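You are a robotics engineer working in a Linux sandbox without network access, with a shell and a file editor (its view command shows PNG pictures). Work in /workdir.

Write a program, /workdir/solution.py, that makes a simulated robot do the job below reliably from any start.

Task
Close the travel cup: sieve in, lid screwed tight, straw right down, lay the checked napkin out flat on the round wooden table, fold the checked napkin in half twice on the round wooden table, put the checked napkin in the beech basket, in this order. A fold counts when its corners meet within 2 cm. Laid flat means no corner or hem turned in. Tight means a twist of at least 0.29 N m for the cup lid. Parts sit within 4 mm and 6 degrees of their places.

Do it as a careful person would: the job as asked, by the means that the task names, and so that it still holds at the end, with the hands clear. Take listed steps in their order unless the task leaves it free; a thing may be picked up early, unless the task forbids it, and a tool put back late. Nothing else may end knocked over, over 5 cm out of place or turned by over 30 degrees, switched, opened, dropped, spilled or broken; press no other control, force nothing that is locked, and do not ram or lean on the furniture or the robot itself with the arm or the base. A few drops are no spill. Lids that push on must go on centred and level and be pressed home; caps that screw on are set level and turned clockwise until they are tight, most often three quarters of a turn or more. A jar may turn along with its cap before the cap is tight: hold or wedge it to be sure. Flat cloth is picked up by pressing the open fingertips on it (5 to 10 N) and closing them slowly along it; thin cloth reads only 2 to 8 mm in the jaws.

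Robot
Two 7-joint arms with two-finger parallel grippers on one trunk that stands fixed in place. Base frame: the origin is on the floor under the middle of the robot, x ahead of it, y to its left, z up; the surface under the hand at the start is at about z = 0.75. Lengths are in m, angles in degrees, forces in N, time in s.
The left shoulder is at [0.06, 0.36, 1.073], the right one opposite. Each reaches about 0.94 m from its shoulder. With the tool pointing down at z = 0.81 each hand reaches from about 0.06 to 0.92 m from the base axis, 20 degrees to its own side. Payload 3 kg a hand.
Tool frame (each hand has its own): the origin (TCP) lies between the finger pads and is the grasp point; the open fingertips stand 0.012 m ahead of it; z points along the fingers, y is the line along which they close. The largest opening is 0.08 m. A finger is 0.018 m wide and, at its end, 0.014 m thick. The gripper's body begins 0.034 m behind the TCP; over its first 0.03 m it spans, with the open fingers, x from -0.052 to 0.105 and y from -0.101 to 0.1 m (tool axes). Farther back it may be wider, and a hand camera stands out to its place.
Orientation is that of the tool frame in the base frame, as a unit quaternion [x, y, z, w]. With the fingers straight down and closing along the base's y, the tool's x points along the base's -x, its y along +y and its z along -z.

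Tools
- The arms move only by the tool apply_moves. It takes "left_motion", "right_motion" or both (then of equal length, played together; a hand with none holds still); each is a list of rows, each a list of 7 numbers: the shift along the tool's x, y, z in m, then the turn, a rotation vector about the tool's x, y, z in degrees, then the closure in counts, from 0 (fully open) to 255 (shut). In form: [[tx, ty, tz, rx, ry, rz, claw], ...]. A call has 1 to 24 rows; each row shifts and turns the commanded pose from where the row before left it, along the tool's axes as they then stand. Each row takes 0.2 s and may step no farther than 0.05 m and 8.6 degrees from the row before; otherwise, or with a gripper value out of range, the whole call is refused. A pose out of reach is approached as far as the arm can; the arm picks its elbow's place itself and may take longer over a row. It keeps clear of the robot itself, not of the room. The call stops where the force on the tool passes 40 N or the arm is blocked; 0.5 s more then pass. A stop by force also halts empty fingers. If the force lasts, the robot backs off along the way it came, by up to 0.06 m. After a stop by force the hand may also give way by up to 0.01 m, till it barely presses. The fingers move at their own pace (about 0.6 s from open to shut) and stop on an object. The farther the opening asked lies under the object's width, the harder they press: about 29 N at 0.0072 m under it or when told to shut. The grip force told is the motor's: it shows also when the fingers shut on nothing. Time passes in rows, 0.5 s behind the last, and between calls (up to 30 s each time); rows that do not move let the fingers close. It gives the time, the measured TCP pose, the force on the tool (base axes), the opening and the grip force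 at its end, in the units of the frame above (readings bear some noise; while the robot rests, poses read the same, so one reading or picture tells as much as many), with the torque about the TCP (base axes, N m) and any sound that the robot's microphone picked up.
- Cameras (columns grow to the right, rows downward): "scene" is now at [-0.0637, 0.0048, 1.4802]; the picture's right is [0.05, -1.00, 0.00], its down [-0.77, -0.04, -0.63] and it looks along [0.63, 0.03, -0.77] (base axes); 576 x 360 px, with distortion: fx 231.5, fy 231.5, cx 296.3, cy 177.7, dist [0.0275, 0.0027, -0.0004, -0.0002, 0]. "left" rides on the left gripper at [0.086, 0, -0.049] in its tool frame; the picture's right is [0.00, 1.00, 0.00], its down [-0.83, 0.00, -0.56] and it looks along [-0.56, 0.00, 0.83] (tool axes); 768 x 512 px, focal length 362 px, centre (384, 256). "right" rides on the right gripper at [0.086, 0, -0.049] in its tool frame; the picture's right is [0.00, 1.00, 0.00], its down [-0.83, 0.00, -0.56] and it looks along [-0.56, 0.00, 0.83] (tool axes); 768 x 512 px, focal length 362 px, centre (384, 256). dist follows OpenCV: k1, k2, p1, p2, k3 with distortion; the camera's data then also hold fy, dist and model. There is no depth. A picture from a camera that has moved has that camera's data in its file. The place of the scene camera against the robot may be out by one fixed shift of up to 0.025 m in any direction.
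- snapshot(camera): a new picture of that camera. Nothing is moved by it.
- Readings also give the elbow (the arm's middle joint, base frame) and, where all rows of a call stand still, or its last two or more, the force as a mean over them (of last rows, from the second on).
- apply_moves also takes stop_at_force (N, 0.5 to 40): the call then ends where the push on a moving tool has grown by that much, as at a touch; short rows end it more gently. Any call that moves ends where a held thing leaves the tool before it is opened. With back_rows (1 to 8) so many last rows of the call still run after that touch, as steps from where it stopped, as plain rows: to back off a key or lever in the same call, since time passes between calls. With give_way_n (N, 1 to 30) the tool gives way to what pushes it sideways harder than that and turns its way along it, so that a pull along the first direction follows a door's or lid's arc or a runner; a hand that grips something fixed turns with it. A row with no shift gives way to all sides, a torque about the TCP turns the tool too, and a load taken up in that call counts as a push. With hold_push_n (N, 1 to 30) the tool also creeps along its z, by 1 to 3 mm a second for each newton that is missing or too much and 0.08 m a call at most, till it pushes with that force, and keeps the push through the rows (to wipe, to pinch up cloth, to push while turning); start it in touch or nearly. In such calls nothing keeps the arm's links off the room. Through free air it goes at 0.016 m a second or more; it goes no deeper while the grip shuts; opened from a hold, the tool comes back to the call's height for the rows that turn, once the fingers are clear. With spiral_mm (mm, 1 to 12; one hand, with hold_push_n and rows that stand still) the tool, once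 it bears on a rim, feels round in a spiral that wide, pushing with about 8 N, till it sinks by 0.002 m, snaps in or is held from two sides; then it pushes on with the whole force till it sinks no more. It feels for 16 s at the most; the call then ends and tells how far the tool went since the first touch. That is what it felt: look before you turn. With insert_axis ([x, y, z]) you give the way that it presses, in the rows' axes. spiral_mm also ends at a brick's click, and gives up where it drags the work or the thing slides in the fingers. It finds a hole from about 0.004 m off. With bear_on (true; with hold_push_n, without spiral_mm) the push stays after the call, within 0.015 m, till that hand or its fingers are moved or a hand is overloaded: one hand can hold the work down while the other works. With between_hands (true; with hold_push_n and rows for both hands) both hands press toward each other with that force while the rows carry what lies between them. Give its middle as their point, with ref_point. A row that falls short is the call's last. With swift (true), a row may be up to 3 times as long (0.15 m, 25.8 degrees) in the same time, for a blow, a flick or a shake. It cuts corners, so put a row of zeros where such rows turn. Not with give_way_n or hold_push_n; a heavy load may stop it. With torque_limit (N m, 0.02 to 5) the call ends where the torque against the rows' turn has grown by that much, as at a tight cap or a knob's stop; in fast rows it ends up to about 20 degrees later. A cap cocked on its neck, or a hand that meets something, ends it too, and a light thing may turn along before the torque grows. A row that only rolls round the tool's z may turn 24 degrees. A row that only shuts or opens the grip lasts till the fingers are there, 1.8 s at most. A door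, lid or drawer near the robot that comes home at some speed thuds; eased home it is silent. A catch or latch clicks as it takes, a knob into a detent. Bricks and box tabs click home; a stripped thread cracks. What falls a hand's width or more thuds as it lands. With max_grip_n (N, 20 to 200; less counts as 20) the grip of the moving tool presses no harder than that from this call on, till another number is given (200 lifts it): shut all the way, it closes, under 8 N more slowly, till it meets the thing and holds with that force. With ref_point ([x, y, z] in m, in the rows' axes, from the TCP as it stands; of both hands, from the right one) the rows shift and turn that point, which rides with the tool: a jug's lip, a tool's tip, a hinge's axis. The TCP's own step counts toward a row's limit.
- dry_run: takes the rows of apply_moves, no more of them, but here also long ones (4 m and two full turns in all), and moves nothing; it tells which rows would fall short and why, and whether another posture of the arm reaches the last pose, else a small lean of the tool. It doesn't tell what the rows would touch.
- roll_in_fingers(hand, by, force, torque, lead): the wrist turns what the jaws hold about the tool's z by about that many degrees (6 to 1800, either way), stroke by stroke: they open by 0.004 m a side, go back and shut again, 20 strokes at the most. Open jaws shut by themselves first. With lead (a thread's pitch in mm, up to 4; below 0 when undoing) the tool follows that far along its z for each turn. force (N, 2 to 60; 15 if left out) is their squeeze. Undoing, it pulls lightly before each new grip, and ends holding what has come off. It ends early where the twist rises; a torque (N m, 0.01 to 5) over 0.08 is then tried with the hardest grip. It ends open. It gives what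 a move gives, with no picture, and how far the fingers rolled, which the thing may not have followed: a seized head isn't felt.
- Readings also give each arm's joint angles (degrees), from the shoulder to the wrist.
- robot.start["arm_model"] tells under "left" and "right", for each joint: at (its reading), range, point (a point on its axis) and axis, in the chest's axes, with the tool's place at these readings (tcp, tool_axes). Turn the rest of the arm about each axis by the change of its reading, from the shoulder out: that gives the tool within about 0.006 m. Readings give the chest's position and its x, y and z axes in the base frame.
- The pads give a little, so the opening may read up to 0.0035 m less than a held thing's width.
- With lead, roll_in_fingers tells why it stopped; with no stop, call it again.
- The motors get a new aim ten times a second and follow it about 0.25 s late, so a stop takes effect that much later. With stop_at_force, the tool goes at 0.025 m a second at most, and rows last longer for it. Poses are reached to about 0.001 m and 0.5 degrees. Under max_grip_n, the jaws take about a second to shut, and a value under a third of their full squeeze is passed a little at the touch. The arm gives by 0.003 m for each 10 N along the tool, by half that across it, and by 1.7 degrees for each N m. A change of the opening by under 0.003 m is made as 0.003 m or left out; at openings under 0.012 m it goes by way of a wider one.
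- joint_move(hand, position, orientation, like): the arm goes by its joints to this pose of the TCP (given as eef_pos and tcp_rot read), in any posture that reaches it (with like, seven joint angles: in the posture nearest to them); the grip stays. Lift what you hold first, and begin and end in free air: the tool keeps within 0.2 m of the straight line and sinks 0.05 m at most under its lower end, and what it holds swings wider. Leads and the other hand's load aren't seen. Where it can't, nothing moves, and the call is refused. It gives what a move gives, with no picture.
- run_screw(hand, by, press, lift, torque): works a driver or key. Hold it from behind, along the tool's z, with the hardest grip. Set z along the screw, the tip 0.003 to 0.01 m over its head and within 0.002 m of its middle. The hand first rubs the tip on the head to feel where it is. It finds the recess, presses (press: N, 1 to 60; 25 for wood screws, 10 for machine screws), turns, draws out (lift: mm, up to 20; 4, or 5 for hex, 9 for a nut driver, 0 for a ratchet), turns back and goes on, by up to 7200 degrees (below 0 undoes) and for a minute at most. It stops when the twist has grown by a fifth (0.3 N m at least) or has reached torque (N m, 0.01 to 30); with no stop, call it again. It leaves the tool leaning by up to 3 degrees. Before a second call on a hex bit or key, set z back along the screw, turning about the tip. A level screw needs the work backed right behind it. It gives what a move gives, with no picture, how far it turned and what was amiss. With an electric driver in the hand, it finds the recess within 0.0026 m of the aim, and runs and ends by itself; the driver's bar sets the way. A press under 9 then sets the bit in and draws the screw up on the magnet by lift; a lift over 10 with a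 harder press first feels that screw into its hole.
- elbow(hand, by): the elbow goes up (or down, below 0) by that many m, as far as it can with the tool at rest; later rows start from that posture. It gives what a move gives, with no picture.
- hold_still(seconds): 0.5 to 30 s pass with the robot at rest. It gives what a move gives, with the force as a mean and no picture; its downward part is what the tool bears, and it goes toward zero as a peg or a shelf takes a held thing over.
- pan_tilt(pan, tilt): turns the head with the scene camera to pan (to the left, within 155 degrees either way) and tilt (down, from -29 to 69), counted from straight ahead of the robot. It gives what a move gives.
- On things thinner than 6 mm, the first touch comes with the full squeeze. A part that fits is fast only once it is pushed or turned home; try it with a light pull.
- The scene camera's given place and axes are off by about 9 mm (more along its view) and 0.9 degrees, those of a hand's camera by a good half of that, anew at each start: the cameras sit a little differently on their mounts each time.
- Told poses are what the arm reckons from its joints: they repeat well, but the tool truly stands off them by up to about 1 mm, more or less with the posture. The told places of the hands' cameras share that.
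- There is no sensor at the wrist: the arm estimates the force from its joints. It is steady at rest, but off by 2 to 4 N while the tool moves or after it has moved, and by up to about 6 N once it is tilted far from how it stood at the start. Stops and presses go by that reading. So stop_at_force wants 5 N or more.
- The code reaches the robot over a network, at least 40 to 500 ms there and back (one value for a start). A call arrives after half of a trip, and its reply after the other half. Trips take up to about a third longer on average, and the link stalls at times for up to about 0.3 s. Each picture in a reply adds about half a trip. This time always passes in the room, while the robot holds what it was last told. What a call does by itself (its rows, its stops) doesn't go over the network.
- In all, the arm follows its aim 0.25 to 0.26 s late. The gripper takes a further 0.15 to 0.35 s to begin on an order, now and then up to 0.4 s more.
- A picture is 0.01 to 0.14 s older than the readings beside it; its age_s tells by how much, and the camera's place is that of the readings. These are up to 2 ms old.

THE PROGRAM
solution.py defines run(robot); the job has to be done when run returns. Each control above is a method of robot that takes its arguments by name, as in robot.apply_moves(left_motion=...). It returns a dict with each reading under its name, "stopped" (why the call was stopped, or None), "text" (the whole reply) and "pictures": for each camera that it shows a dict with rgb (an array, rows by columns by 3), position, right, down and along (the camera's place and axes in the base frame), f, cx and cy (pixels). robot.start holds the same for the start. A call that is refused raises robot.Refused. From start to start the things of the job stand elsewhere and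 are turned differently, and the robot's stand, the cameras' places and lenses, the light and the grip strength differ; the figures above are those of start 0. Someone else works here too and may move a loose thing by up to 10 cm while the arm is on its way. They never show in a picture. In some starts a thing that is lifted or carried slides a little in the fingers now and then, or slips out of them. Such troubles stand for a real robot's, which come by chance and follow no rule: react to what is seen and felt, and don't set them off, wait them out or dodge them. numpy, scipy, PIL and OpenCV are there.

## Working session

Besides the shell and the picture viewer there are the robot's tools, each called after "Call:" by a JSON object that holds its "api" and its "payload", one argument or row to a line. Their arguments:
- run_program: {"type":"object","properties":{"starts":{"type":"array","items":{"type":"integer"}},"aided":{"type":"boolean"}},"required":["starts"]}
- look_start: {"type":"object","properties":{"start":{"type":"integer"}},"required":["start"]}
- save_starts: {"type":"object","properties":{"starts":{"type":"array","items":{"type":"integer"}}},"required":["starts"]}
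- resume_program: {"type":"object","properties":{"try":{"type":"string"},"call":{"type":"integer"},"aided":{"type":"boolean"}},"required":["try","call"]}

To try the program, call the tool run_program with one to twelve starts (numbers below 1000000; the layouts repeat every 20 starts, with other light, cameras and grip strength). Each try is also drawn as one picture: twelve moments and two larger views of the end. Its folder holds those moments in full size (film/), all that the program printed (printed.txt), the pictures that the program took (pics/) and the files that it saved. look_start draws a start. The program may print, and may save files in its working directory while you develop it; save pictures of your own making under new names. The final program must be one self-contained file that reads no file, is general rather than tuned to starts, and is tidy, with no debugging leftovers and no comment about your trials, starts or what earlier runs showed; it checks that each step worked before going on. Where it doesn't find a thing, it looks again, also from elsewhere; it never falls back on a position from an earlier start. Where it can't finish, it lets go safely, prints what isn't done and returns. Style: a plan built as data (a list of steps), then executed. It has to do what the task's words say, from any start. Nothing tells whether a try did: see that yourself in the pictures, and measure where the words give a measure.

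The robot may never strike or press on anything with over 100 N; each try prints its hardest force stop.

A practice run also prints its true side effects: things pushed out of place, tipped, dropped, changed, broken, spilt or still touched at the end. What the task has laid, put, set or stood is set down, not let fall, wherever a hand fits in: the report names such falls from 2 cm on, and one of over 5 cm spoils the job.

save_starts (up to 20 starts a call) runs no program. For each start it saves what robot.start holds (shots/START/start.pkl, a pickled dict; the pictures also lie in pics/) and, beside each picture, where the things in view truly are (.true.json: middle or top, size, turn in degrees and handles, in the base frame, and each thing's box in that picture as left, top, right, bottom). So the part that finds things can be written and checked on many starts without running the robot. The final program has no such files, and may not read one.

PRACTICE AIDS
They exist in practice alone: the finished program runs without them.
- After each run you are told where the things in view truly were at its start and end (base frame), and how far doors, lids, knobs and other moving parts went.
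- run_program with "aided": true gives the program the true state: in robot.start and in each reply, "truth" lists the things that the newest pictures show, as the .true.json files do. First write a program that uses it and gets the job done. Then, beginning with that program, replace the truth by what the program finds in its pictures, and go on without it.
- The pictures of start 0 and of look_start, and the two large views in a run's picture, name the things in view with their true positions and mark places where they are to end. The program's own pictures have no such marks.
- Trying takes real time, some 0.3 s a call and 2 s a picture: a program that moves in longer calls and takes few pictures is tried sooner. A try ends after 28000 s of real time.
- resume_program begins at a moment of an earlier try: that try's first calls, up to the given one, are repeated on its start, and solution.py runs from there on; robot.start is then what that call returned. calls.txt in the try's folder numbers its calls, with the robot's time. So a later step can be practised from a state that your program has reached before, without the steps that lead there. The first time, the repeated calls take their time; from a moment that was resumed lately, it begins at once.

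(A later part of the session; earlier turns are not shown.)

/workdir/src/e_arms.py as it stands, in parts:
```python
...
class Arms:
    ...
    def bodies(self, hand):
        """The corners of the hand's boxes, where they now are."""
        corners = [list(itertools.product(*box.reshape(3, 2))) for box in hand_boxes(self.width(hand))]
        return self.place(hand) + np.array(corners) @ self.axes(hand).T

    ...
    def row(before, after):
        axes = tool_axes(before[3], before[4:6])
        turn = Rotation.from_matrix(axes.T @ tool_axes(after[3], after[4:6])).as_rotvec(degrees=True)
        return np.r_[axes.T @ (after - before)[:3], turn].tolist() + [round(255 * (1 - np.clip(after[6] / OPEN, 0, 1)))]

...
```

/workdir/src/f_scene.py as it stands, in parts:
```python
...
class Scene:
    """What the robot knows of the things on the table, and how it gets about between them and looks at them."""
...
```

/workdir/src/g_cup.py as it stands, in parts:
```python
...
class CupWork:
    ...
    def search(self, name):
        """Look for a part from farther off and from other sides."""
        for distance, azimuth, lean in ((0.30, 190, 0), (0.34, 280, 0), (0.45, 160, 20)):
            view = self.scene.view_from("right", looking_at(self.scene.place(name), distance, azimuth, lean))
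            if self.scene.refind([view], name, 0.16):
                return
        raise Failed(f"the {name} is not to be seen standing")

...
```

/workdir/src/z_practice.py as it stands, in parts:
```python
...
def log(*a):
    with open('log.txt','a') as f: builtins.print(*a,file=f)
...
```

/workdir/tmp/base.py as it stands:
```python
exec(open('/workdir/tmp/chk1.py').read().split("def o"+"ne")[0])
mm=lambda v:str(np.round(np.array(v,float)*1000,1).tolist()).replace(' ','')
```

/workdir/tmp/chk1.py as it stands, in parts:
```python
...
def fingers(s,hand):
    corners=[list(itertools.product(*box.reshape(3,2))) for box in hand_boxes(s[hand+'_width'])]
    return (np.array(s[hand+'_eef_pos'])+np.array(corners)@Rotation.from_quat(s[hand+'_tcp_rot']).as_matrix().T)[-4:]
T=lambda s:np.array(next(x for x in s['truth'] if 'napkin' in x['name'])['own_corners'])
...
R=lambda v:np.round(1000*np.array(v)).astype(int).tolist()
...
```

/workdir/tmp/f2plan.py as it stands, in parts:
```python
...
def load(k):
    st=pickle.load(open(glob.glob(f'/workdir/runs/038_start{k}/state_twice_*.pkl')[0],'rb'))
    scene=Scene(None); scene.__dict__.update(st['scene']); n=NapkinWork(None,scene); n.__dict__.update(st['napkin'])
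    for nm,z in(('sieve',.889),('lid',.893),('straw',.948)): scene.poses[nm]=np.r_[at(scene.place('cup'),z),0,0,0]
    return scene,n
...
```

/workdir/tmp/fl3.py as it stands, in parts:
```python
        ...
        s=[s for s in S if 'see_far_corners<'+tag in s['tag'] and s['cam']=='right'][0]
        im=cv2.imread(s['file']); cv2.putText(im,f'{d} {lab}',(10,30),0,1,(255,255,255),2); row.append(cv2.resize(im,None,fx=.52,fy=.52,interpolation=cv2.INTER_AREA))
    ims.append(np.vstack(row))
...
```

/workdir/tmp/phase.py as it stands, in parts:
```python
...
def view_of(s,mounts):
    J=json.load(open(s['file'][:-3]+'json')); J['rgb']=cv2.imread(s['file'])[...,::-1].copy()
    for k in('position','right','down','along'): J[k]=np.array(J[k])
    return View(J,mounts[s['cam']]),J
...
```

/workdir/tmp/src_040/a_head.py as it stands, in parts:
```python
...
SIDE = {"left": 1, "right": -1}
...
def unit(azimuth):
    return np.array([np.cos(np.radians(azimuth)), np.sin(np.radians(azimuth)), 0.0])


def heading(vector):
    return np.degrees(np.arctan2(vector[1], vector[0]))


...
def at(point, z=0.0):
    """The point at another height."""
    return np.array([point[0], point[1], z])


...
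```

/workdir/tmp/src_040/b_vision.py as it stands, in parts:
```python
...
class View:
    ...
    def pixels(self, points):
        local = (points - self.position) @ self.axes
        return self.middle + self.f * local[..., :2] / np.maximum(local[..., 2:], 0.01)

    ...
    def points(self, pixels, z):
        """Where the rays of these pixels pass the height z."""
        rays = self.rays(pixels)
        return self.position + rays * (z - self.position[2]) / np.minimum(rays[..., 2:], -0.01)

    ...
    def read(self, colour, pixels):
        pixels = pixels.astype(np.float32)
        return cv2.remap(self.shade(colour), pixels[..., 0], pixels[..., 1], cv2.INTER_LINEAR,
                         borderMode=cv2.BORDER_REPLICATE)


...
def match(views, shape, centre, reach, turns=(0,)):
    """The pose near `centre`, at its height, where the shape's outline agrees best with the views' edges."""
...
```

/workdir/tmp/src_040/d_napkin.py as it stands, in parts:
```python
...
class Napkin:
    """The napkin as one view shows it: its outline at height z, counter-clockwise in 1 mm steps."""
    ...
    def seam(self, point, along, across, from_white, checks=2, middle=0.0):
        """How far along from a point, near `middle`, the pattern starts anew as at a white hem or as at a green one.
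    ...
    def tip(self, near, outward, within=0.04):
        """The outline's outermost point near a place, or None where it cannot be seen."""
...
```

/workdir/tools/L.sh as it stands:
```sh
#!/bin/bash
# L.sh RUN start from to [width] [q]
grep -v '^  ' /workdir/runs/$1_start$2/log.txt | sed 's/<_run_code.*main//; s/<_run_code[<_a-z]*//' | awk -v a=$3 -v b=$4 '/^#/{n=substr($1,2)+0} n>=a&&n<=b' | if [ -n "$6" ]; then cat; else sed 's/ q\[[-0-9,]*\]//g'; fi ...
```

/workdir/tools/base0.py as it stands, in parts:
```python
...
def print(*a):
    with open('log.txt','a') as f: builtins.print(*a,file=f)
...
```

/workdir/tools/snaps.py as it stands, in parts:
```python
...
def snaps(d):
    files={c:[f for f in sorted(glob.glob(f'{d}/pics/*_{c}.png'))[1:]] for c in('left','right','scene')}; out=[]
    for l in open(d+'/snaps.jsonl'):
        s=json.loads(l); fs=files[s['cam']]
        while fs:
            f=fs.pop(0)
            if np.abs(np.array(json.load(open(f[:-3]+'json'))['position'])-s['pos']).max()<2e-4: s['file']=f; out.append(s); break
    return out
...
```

View /workdir/tmp/m.png

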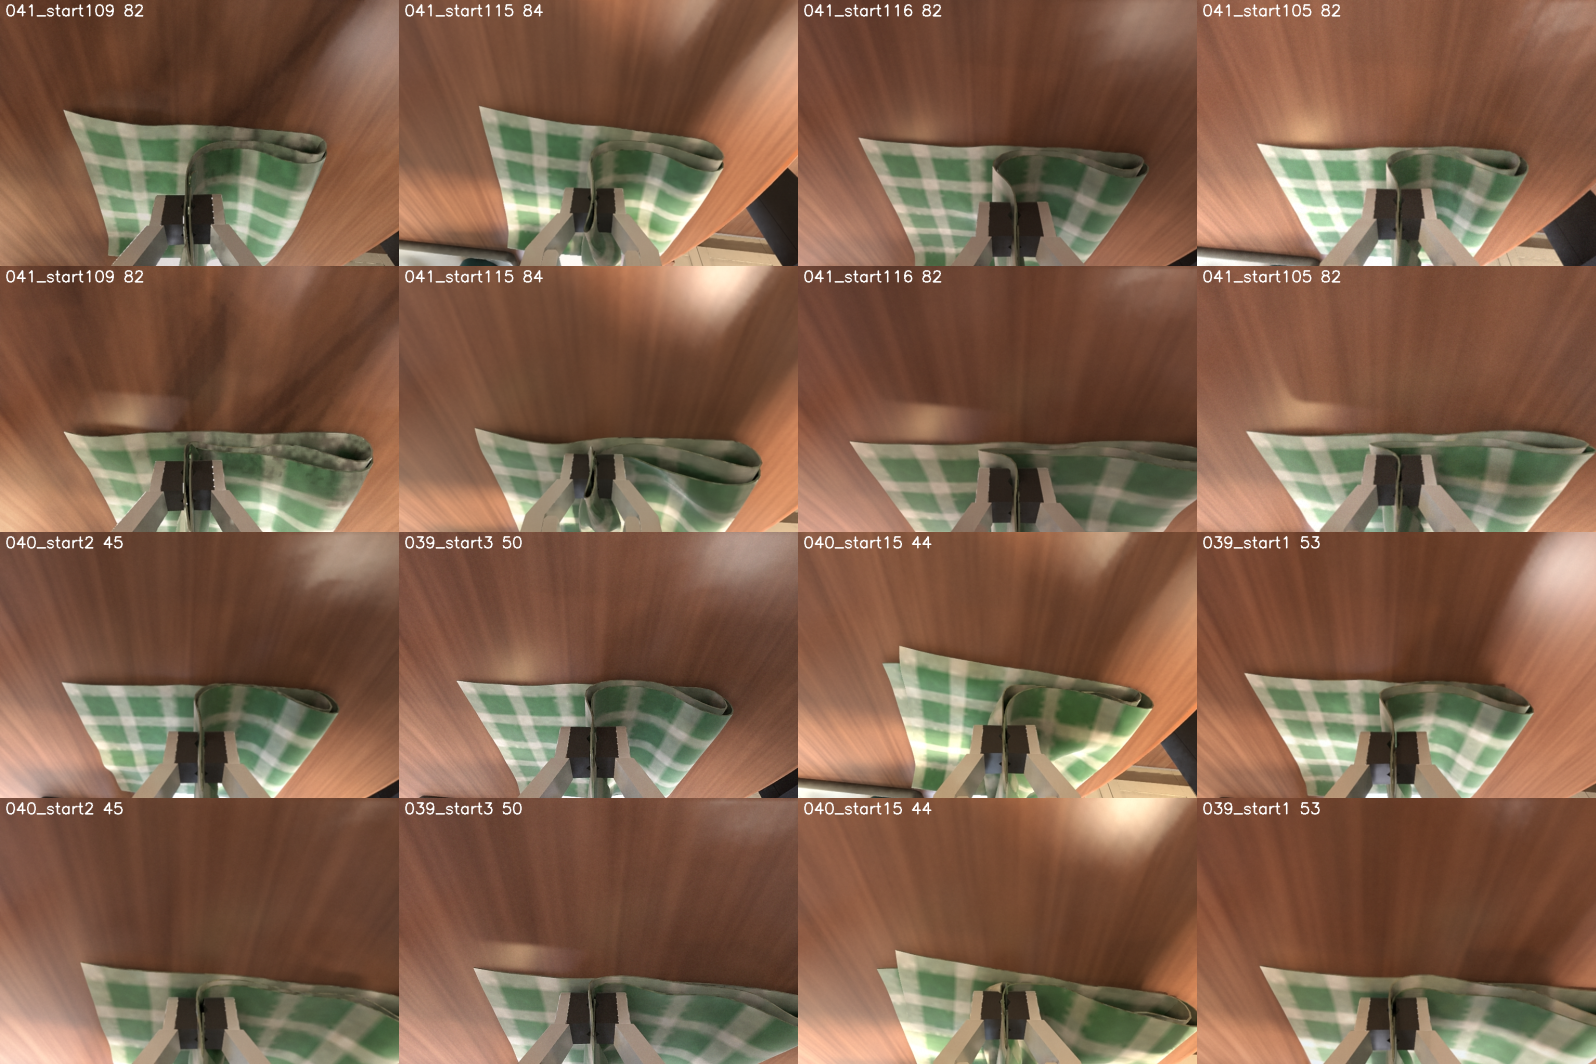

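```bash
cd /workdir; cat > tmp/fl4.py <<'E'
exec(open('/workdir/tmp/base.py').read())
SH={**dict.fromkeys((0,2,3,6,8,14,16),(0,0)),1:(.05,.1),7:(.05,.1),4:(0,.05),11:(0,.05),5:(.05,-.05),**dict.fromkeys((9,12,13,17,18,19),(.05,.05)),10:(-.1,.1),15:(.1,0)}
def one(d):
    S=snaps(d); idx=[i for i,s in enumerate(S) if 'see_far_corners<lay_flap' in s['tag'] and s['cam']=='right']
    if not idx: return
    nxt=next((s for s in S[idx[-1]:] if 'packet' in s['tag']),None)
    if nxt is None: return
    L=open(d+'/log.txt').read().split('\n'); O=np.r_[SH[int(d.split('start')[1])%20],0]
    rel=[l for l in L if re.match(r'#\d+ t\d+ lay_flap',l) and int(l.split()[0][1:])<nxt['call']]
    gx=int(re.search(r' r\[(\d+)',rel[-2])[1])/1000+O[0]-.019
    t1=T(nxt); true=t1[1:3,0]-gx-(t1[3][0]-T(S[idx[-1]])[3][0])
    out=[]
    for hand in ('right','left'):
        s=[s for s in S if 'see_far_corners<carry_over' in s['tag'] and s['cam']==hand][0]
        r=[x for x in S if 'see_far_corners<carry_over' in x['tag'] and x['cam']=='right'][0]
        az=heading(np.array(s['left_eef_pos'])-s['right_eef_pos'])-90; f=unit(az); grip=np.array(s[hand+'_eef_pos'])
        st=pickle.load(open(sorted(glob.glob(d+'/state_twice*'))[0],'rb')); sc=Scene(None); sc.__dict__.update(st['scene'])
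        v,J=view_of(s,sc.mounts); v.fingers=list(fingers(s,hand))
        farg=T(r)[0] if hand=='right' else T(r)[0]+.165*unit(az+90)
        n=Napkin(v,farg,sc.bodies().values(),.753); tip=n.tip(farg,unit(az+45*SIDE[hand]))
        if tip is None: tip=farg
        P=v.points(v.pixels(n.outline),.765); side=(P-grip)@unit(az+90*SIDE[hand]); 
        fold=((P-grip)@f)[(side>-.02)].min(); far=(tip-grip)@f
        s2=S[idx[0]-(hand=='left')]; v2,_=view_of(s2,sc.mounts); v2.fingers=list(fingers(s2,hand)); n2=Napkin(v2,farg,sc.bodies().values(),.753)
        inward=unit(az-90*SIDE[hand]); behind=at(s2[hand+'_eef_pos'],.754)-.04*f-.011*inward
        ph=-n2.seam(behind,-f,inward,not st['napkin']['white']['left'],1,-(.04+.064))-.04
        out+=[far,fold,.33-far+2*fold,ph]
    return d[-12:],true,out
if __name__=='__main__':
    with Pool(2) as p: A=[x for x in p.map(one,sorted(sum([glob.glob(f'/workdir/runs/{r}_start*') for r in sys.argv[1:]],[]))) if x]
    for a in sorted(A,key=lambda a:a[1][0]): print(a[0],'true',R(a[1]),'right far,fold,geo,phase',R(a[2][:4]),'left',R(a[2][4:]))
E
python3 tmp/fl4.py 039 040 041
```

```text
041_start115 true [-29, -34] right far,fold,geo,phase [76, -78, 99, 51] left [76, -66, 122, 69]
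041_start107 true [-3, -6] right far,fold,geo,phase [100, -79, 73, 54] left [118, -76, 60, 51]
041_start101 true [20, 20] right far,fold,geo,phase [96, -64, 106, 68] left [107, -64, 96, 67]
041_start112 true [21, 20] right far,fold,geo,phase [92, -69, 101, 66] left [98, -70, 93, 53]
041_start117 true [23, 22] right far,fold,geo,phase [97, -71, 90, 68] left [107, -71, 81, 51]
041_start109 true [31, 24] right far,fold,geo,phase [76, -74, 107, 48] left [105, -72, 81, 67]
041_start105 true [33, 30] right far,fold,geo,phase [97, -72, 90, 75] left [93, -66, 105, 70]
/040_start15 true [46, 52] right far,fold,geo,phase [66, -84, 95, 49] left [92, -62, 114, 63]
s/040_start2 true [50, 47] right far,fold,geo,phase [97, -76, 81, 51] left [96, -65, 104, 68]
s/039_start2 true [51, 49] right far,fold,geo,phase [95, -80, 75, 52] left [93, -78, 82, 64]
s/040_start5 true [52, 44] right far,fold,geo,phase [99, -72, 87, 53] left [91, -69, 101, 67]
s/039_start3 true [52, 48] right far,fold,geo,phase [96, -78, 78, 52] left [100, -68, 94, 65]
s/040_start1 true [53, 33] right far,fold,geo,phase [81, -78, 93, 63] left [82, -73, 101, 79]
s/039_start5 true [56, 53] right far,fold,geo,phase [100, -76, 78, 55] left [92, -70, 98, 67]
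s/039_start1 true [57, 52] right far,fold,geo,phase [99, -75, 80, 53] left [97, -67, 100, 53]
s/039_start9 true [64, 62] right far,fold,geo,phase [94, -79, 78, 64] left [114, -76, 63, 50]
/039_start15 true [66, 66] right far,fold,geo,phase [81, -80, 90, 73] left [101, -63, 104, 77]
s/039_start6 true [67, 67] right far,fold,geo,phase [93, -68, 100, 66] left [111, -64, 90, 64]
041_start100 true [67, 65] right far,fold,geo,phase [94, -65, 106, 66] left [97, -63, 107, 68]
s/039_start4 true [67, 64] right far,fold,geo,phase [92, -73, 91, 65] left [99, -70, 91, 54]
041_start111 true [68, 65] right far,fold,geo,phase [90, -70, 100, 69] left [96, -68, 98, 64]
s/040_start0 true [68, 50] right far,fold,geo,phase [106, -68, 88, 51] left [98, -76, 79, 68]
s/040_start4 true [69, 64] right far,fold,geo,phase [90, -74, 92, 66] left [95, -72, 91, 65]
041_start104 true [69, 65] right far,fold,geo,phase [95, -65, 105, 67] left [114, -64, 88, 64]
s/039_start8 true [69, 55] right far,fold,geo,phase [82, -82, 85, 54] left [110, -66, 89, 65]
/039_start14 true [71, 61] right far,fold,geo,phase [97, -66, 100, 53] left [107, -65, 92, 59]
041_start116 true [82, 81] right far,fold,geo,phase [95, -69, 97, 78] left [108, -66, 89, 66]
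s/040_start3 true [107, 83] right far,fold,geo,phase [99, -64, 104, 64] left [115, -63, 90, 68]
```

```bash
cd /workdir; python3 - <<'E'
s=open('tmp/fl4.py').read()
s=s.replace("O=np.r_[SH[int(d.split('start')[1])%20],0]","O=np.r_[SH[int(L[0].split()[1])],0]")
s=s.replace("        out+=[far,fold,.33-far+2*fold,ph]","""        dr=[l for l in L if re.match(r'#\\d+ t\\d+ (take_end|fold_twice)',l) and int(l.split()[0][1:])<s['call']][-1]
        hx=np.array([int(x) for x in re.search(' '+hand[0]+r'\\[([-\\d]+),([-\\d]+)',dr).groups()]+[0])/1000+O
        out+=[.33-(tip-hx)@f,hx[0]-O[0],.33-far+2*fold,ph]""").replace('far,fold,geo','taut,xdrag,geo')
open('tmp/fl5.py','w').write(s)
E
python3 tmp/fl5.py 039 040 041
```

```text
/040_start15 true [46, 52] right taut,xdrag,geo,phase [83, 278, 95, 49] left [71, 288, 114, 63]
041_start107 true [47, 44] right taut,xdrag,geo,phase [45, 377, 73, 54] left [31, 372, 60, 51]
s/040_start2 true [50, 47] right taut,xdrag,geo,phase [47, 328, 81, 51] left [65, 336, 104, 68]
s/039_start2 true [51, 49] right taut,xdrag,geo,phase [48, 325, 75, 52] left [54, 322, 82, 64]
s/040_start5 true [52, 44] right taut,xdrag,geo,phase [45, 279, 87, 53] left [69, 276, 101, 67]
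s/039_start3 true [52, 48] right taut,xdrag,geo,phase [47, 319, 78, 52] left [57, 326, 94, 65]
s/040_start1 true [53, 33] right taut,xdrag,geo,phase [66, 327, 93, 63] left [82, 333, 101, 79]
s/039_start5 true [56, 53] right taut,xdrag,geo,phase [49, 277, 78, 55] left [66, 284, 98, 67]
s/039_start1 true [57, 52] right taut,xdrag,geo,phase [47, 335, 80, 53] left [51, 327, 100, 53]
s/039_start9 true [64, 62] right taut,xdrag,geo,phase [63, 329, 78, 64] left [32, 311, 63, 50]
/039_start15 true [66, 66] right taut,xdrag,geo,phase [76, 293, 90, 73] left [62, 294, 104, 77]
s/039_start6 true [67, 67] right taut,xdrag,geo,phase [64, 336, 100, 66] left [51, 334, 90, 64]
041_start100 true [67, 65] right taut,xdrag,geo,phase [63, 329, 106, 66] left [63, 326, 107, 68]
s/039_start4 true [67, 64] right taut,xdrag,geo,phase [65, 342, 91, 65] left [49, 326, 91, 54]
041_start111 true [68, 65] right taut,xdrag,geo,phase [67, 332, 100, 69] left [62, 328, 98, 64]
s/040_start0 true [68, 50] right taut,xdrag,geo,phase [58, 362, 88, 51] left [65, 342, 79, 68]
s/040_start4 true [69, 64] right taut,xdrag,geo,phase [66, 339, 92, 66] left [61, 337, 91, 65]
041_start104 true [69, 65] right taut,xdrag,geo,phase [65, 327, 105, 67] left [47, 323, 88, 64]
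s/039_start8 true [69, 55] right taut,xdrag,geo,phase [64, 332, 85, 54] left [54, 332, 89, 65]
041_start101 true [70, 70] right taut,xdrag,geo,phase [63, 388, 106, 68] left [51, 383, 96, 67]
041_start115 true [71, 66] right taut,xdrag,geo,phase [78, 386, 99, 51] left [85, 382, 122, 69]
/039_start14 true [71, 61] right taut,xdrag,geo,phase [61, 332, 100, 53] left [52, 332, 92, 59]
041_start112 true [71, 70] right taut,xdrag,geo,phase [65, 391, 101, 66] left [45, 371, 93, 53]
041_start117 true [73, 72] right taut,xdrag,geo,phase [62, 378, 90, 68] left [33, 353, 81, 51]
041_start109 true [81, 74] right taut,xdrag,geo,phase [81, 389, 107, 48] left [50, 380, 81, 67]
041_start116 true [82, 81] right taut,xdrag,geo,phase [49, 314, 97, 78] left [51, 325, 89, 66]
041_start105 true [83, 80] right taut,xdrag,geo,phase [48, 330, 90, 75] left [66, 338, 105, 70]
s/040_start3 true [107, 83] right taut,xdrag,geo,phase [70, 332, 104, 64] left [45, 330, 90, 68]
```

```bash
cd /workdir; cat > tmp/fl6.py <<'E'
exec(open('/workdir/tmp/base.py').read())
ims=[]
for d,lab in (('041_start116',82),('041_start105',82),('041_start107',47),('041_start101',70),('041_start109',81)):
    S=snaps('/workdir/runs/'+d); row=[]
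    for tag,cam in (('carry_over','right'),('lay_flap','right'),('carry_over','left')):
        s=[s for s in S if 'see_far_corners<'+tag in s['tag'] and s['cam']==cam][0]
        im=cv2.imread(s['file'])[230:470,240:560]; cv2.putText(im,f'{d} {lab}',(10,20),0,.6,(255,255,255),1); row.append(im)
    ims.append(np.vstack(row))
cv2.imwrite('/workdir/tmp/m.png',np.hstack(ims))
E
python3 tmp/fl6.py; k=105;  n=$(grep "STEP fold the napkin twice" runs/041_start$k/log.txt | awk '{print $NF}'); tools/L.sh 041 $k $((n+8)) $((n+45)) 220 | grep -v "travel<\|land<\|lift_off\|set_elbow\|PIC left" | sed 's/ T-\?[0-9.]* / /g; s/<fold_twice[^ ]*//; s/ g[0-9]* / /g' | grep -v "unroll" | cut -c1-150
```

```text
#221 PIC right look [[774,-428,751],[444,-434,751],[436,-430,751],[766,-423,751]] 0.52 0.765
#228 t466 take_up<scoop<take_end l[503,-282,763] F[-3,-3,22] w0.0037 r[494,-422,763] F[-5,1,22] w0.003 
#229 t468 take_up<scoop<take_end l[502,-278,771] F[1,-3,0] w0.0029 r[493,-424,776] F[1,0,0] w0.0025 
#230 t472 take_end l[338,-282,778] F[2,-3,1] w0.0029 r[330,-427,778] F[1,-1,1] w0.0025 
#231 t476 carry_over l[508,-274,796] F[2,-3,2] w0.0029 r[515,-420,796] F[0,0,0] w0.0025 
#233 PIC right see_far_corners<carry_over [[614,-419,751],[515,-425,795],[515,-419,794],[607,-415,751]] 0.27 0.819
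#234 t479 carry_over l[532,-260,768] F[1,-2,3] w0.003 r[544,-405,770] F[-1,0,2] w0.0025 
#235 t480 carry_over l[533,-260,766] F[1,-3,3] w0.003 r[543,-405,769] F[-1,1,5] w0.0025 
#237 PIC right see_far_corners<lay_flap [[627,-410,751],[544,-410,768],[544,-405,767],[620,-407,751]] 0.26 0.788
#238 t483 lay_flap l[533,-257,771] F[0,-4,3] w0.003 r[550,-401,770] F[0,0,2] w0.0025 
#239 t485 lay_flap l[533,-257,766] F[0,-2,3] w0.003 r[551,-401,768] F[-1,-2,6] w0.0025 
#241 PIC right see_far_corners<lay_flap [[629,-409,751],[552,-406,768],[551,-401,766],[622,-406,751]] 0.26 0.789
#242 t487 lay_flap l[552,-256,766] F[2,-1,2] w0.0399 r[570,-400,766] F[-1,0,4] w0.0396 
#243 t489 lay_flap l[553,-256,826] F[2,-2,0] w0.0399 r[570,-401,826] F[2,-1,-1] w0.0396 
```

View /workdir/tmp/m.png

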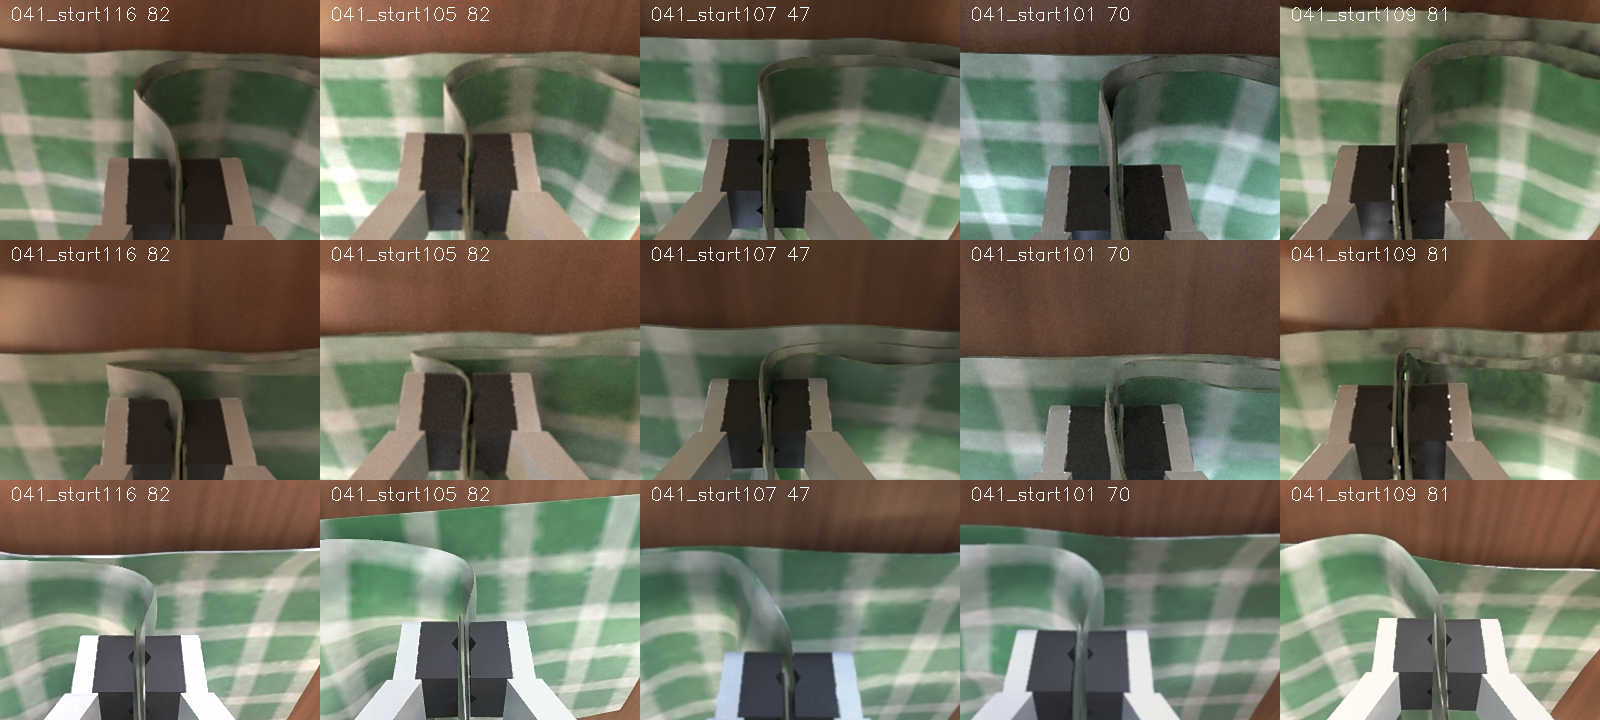

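```bash
cd /workdir; ls; wc -l src/*.py
```

```text
__pycache__
pics
runs
shots
solution.py
src
start0
tmp
tools
    87 src/a_head.py
   266 src/b_vision.py
    63 src/c_things.py
   143 src/d_napkin.py
   224 src/e_arms.py
   139 src/f_scene.py
   313 src/g_cup.py
   644 src/h_cloth.py
    53 src/y_plan.py
    70 src/z_practice.py
  2002 total
```

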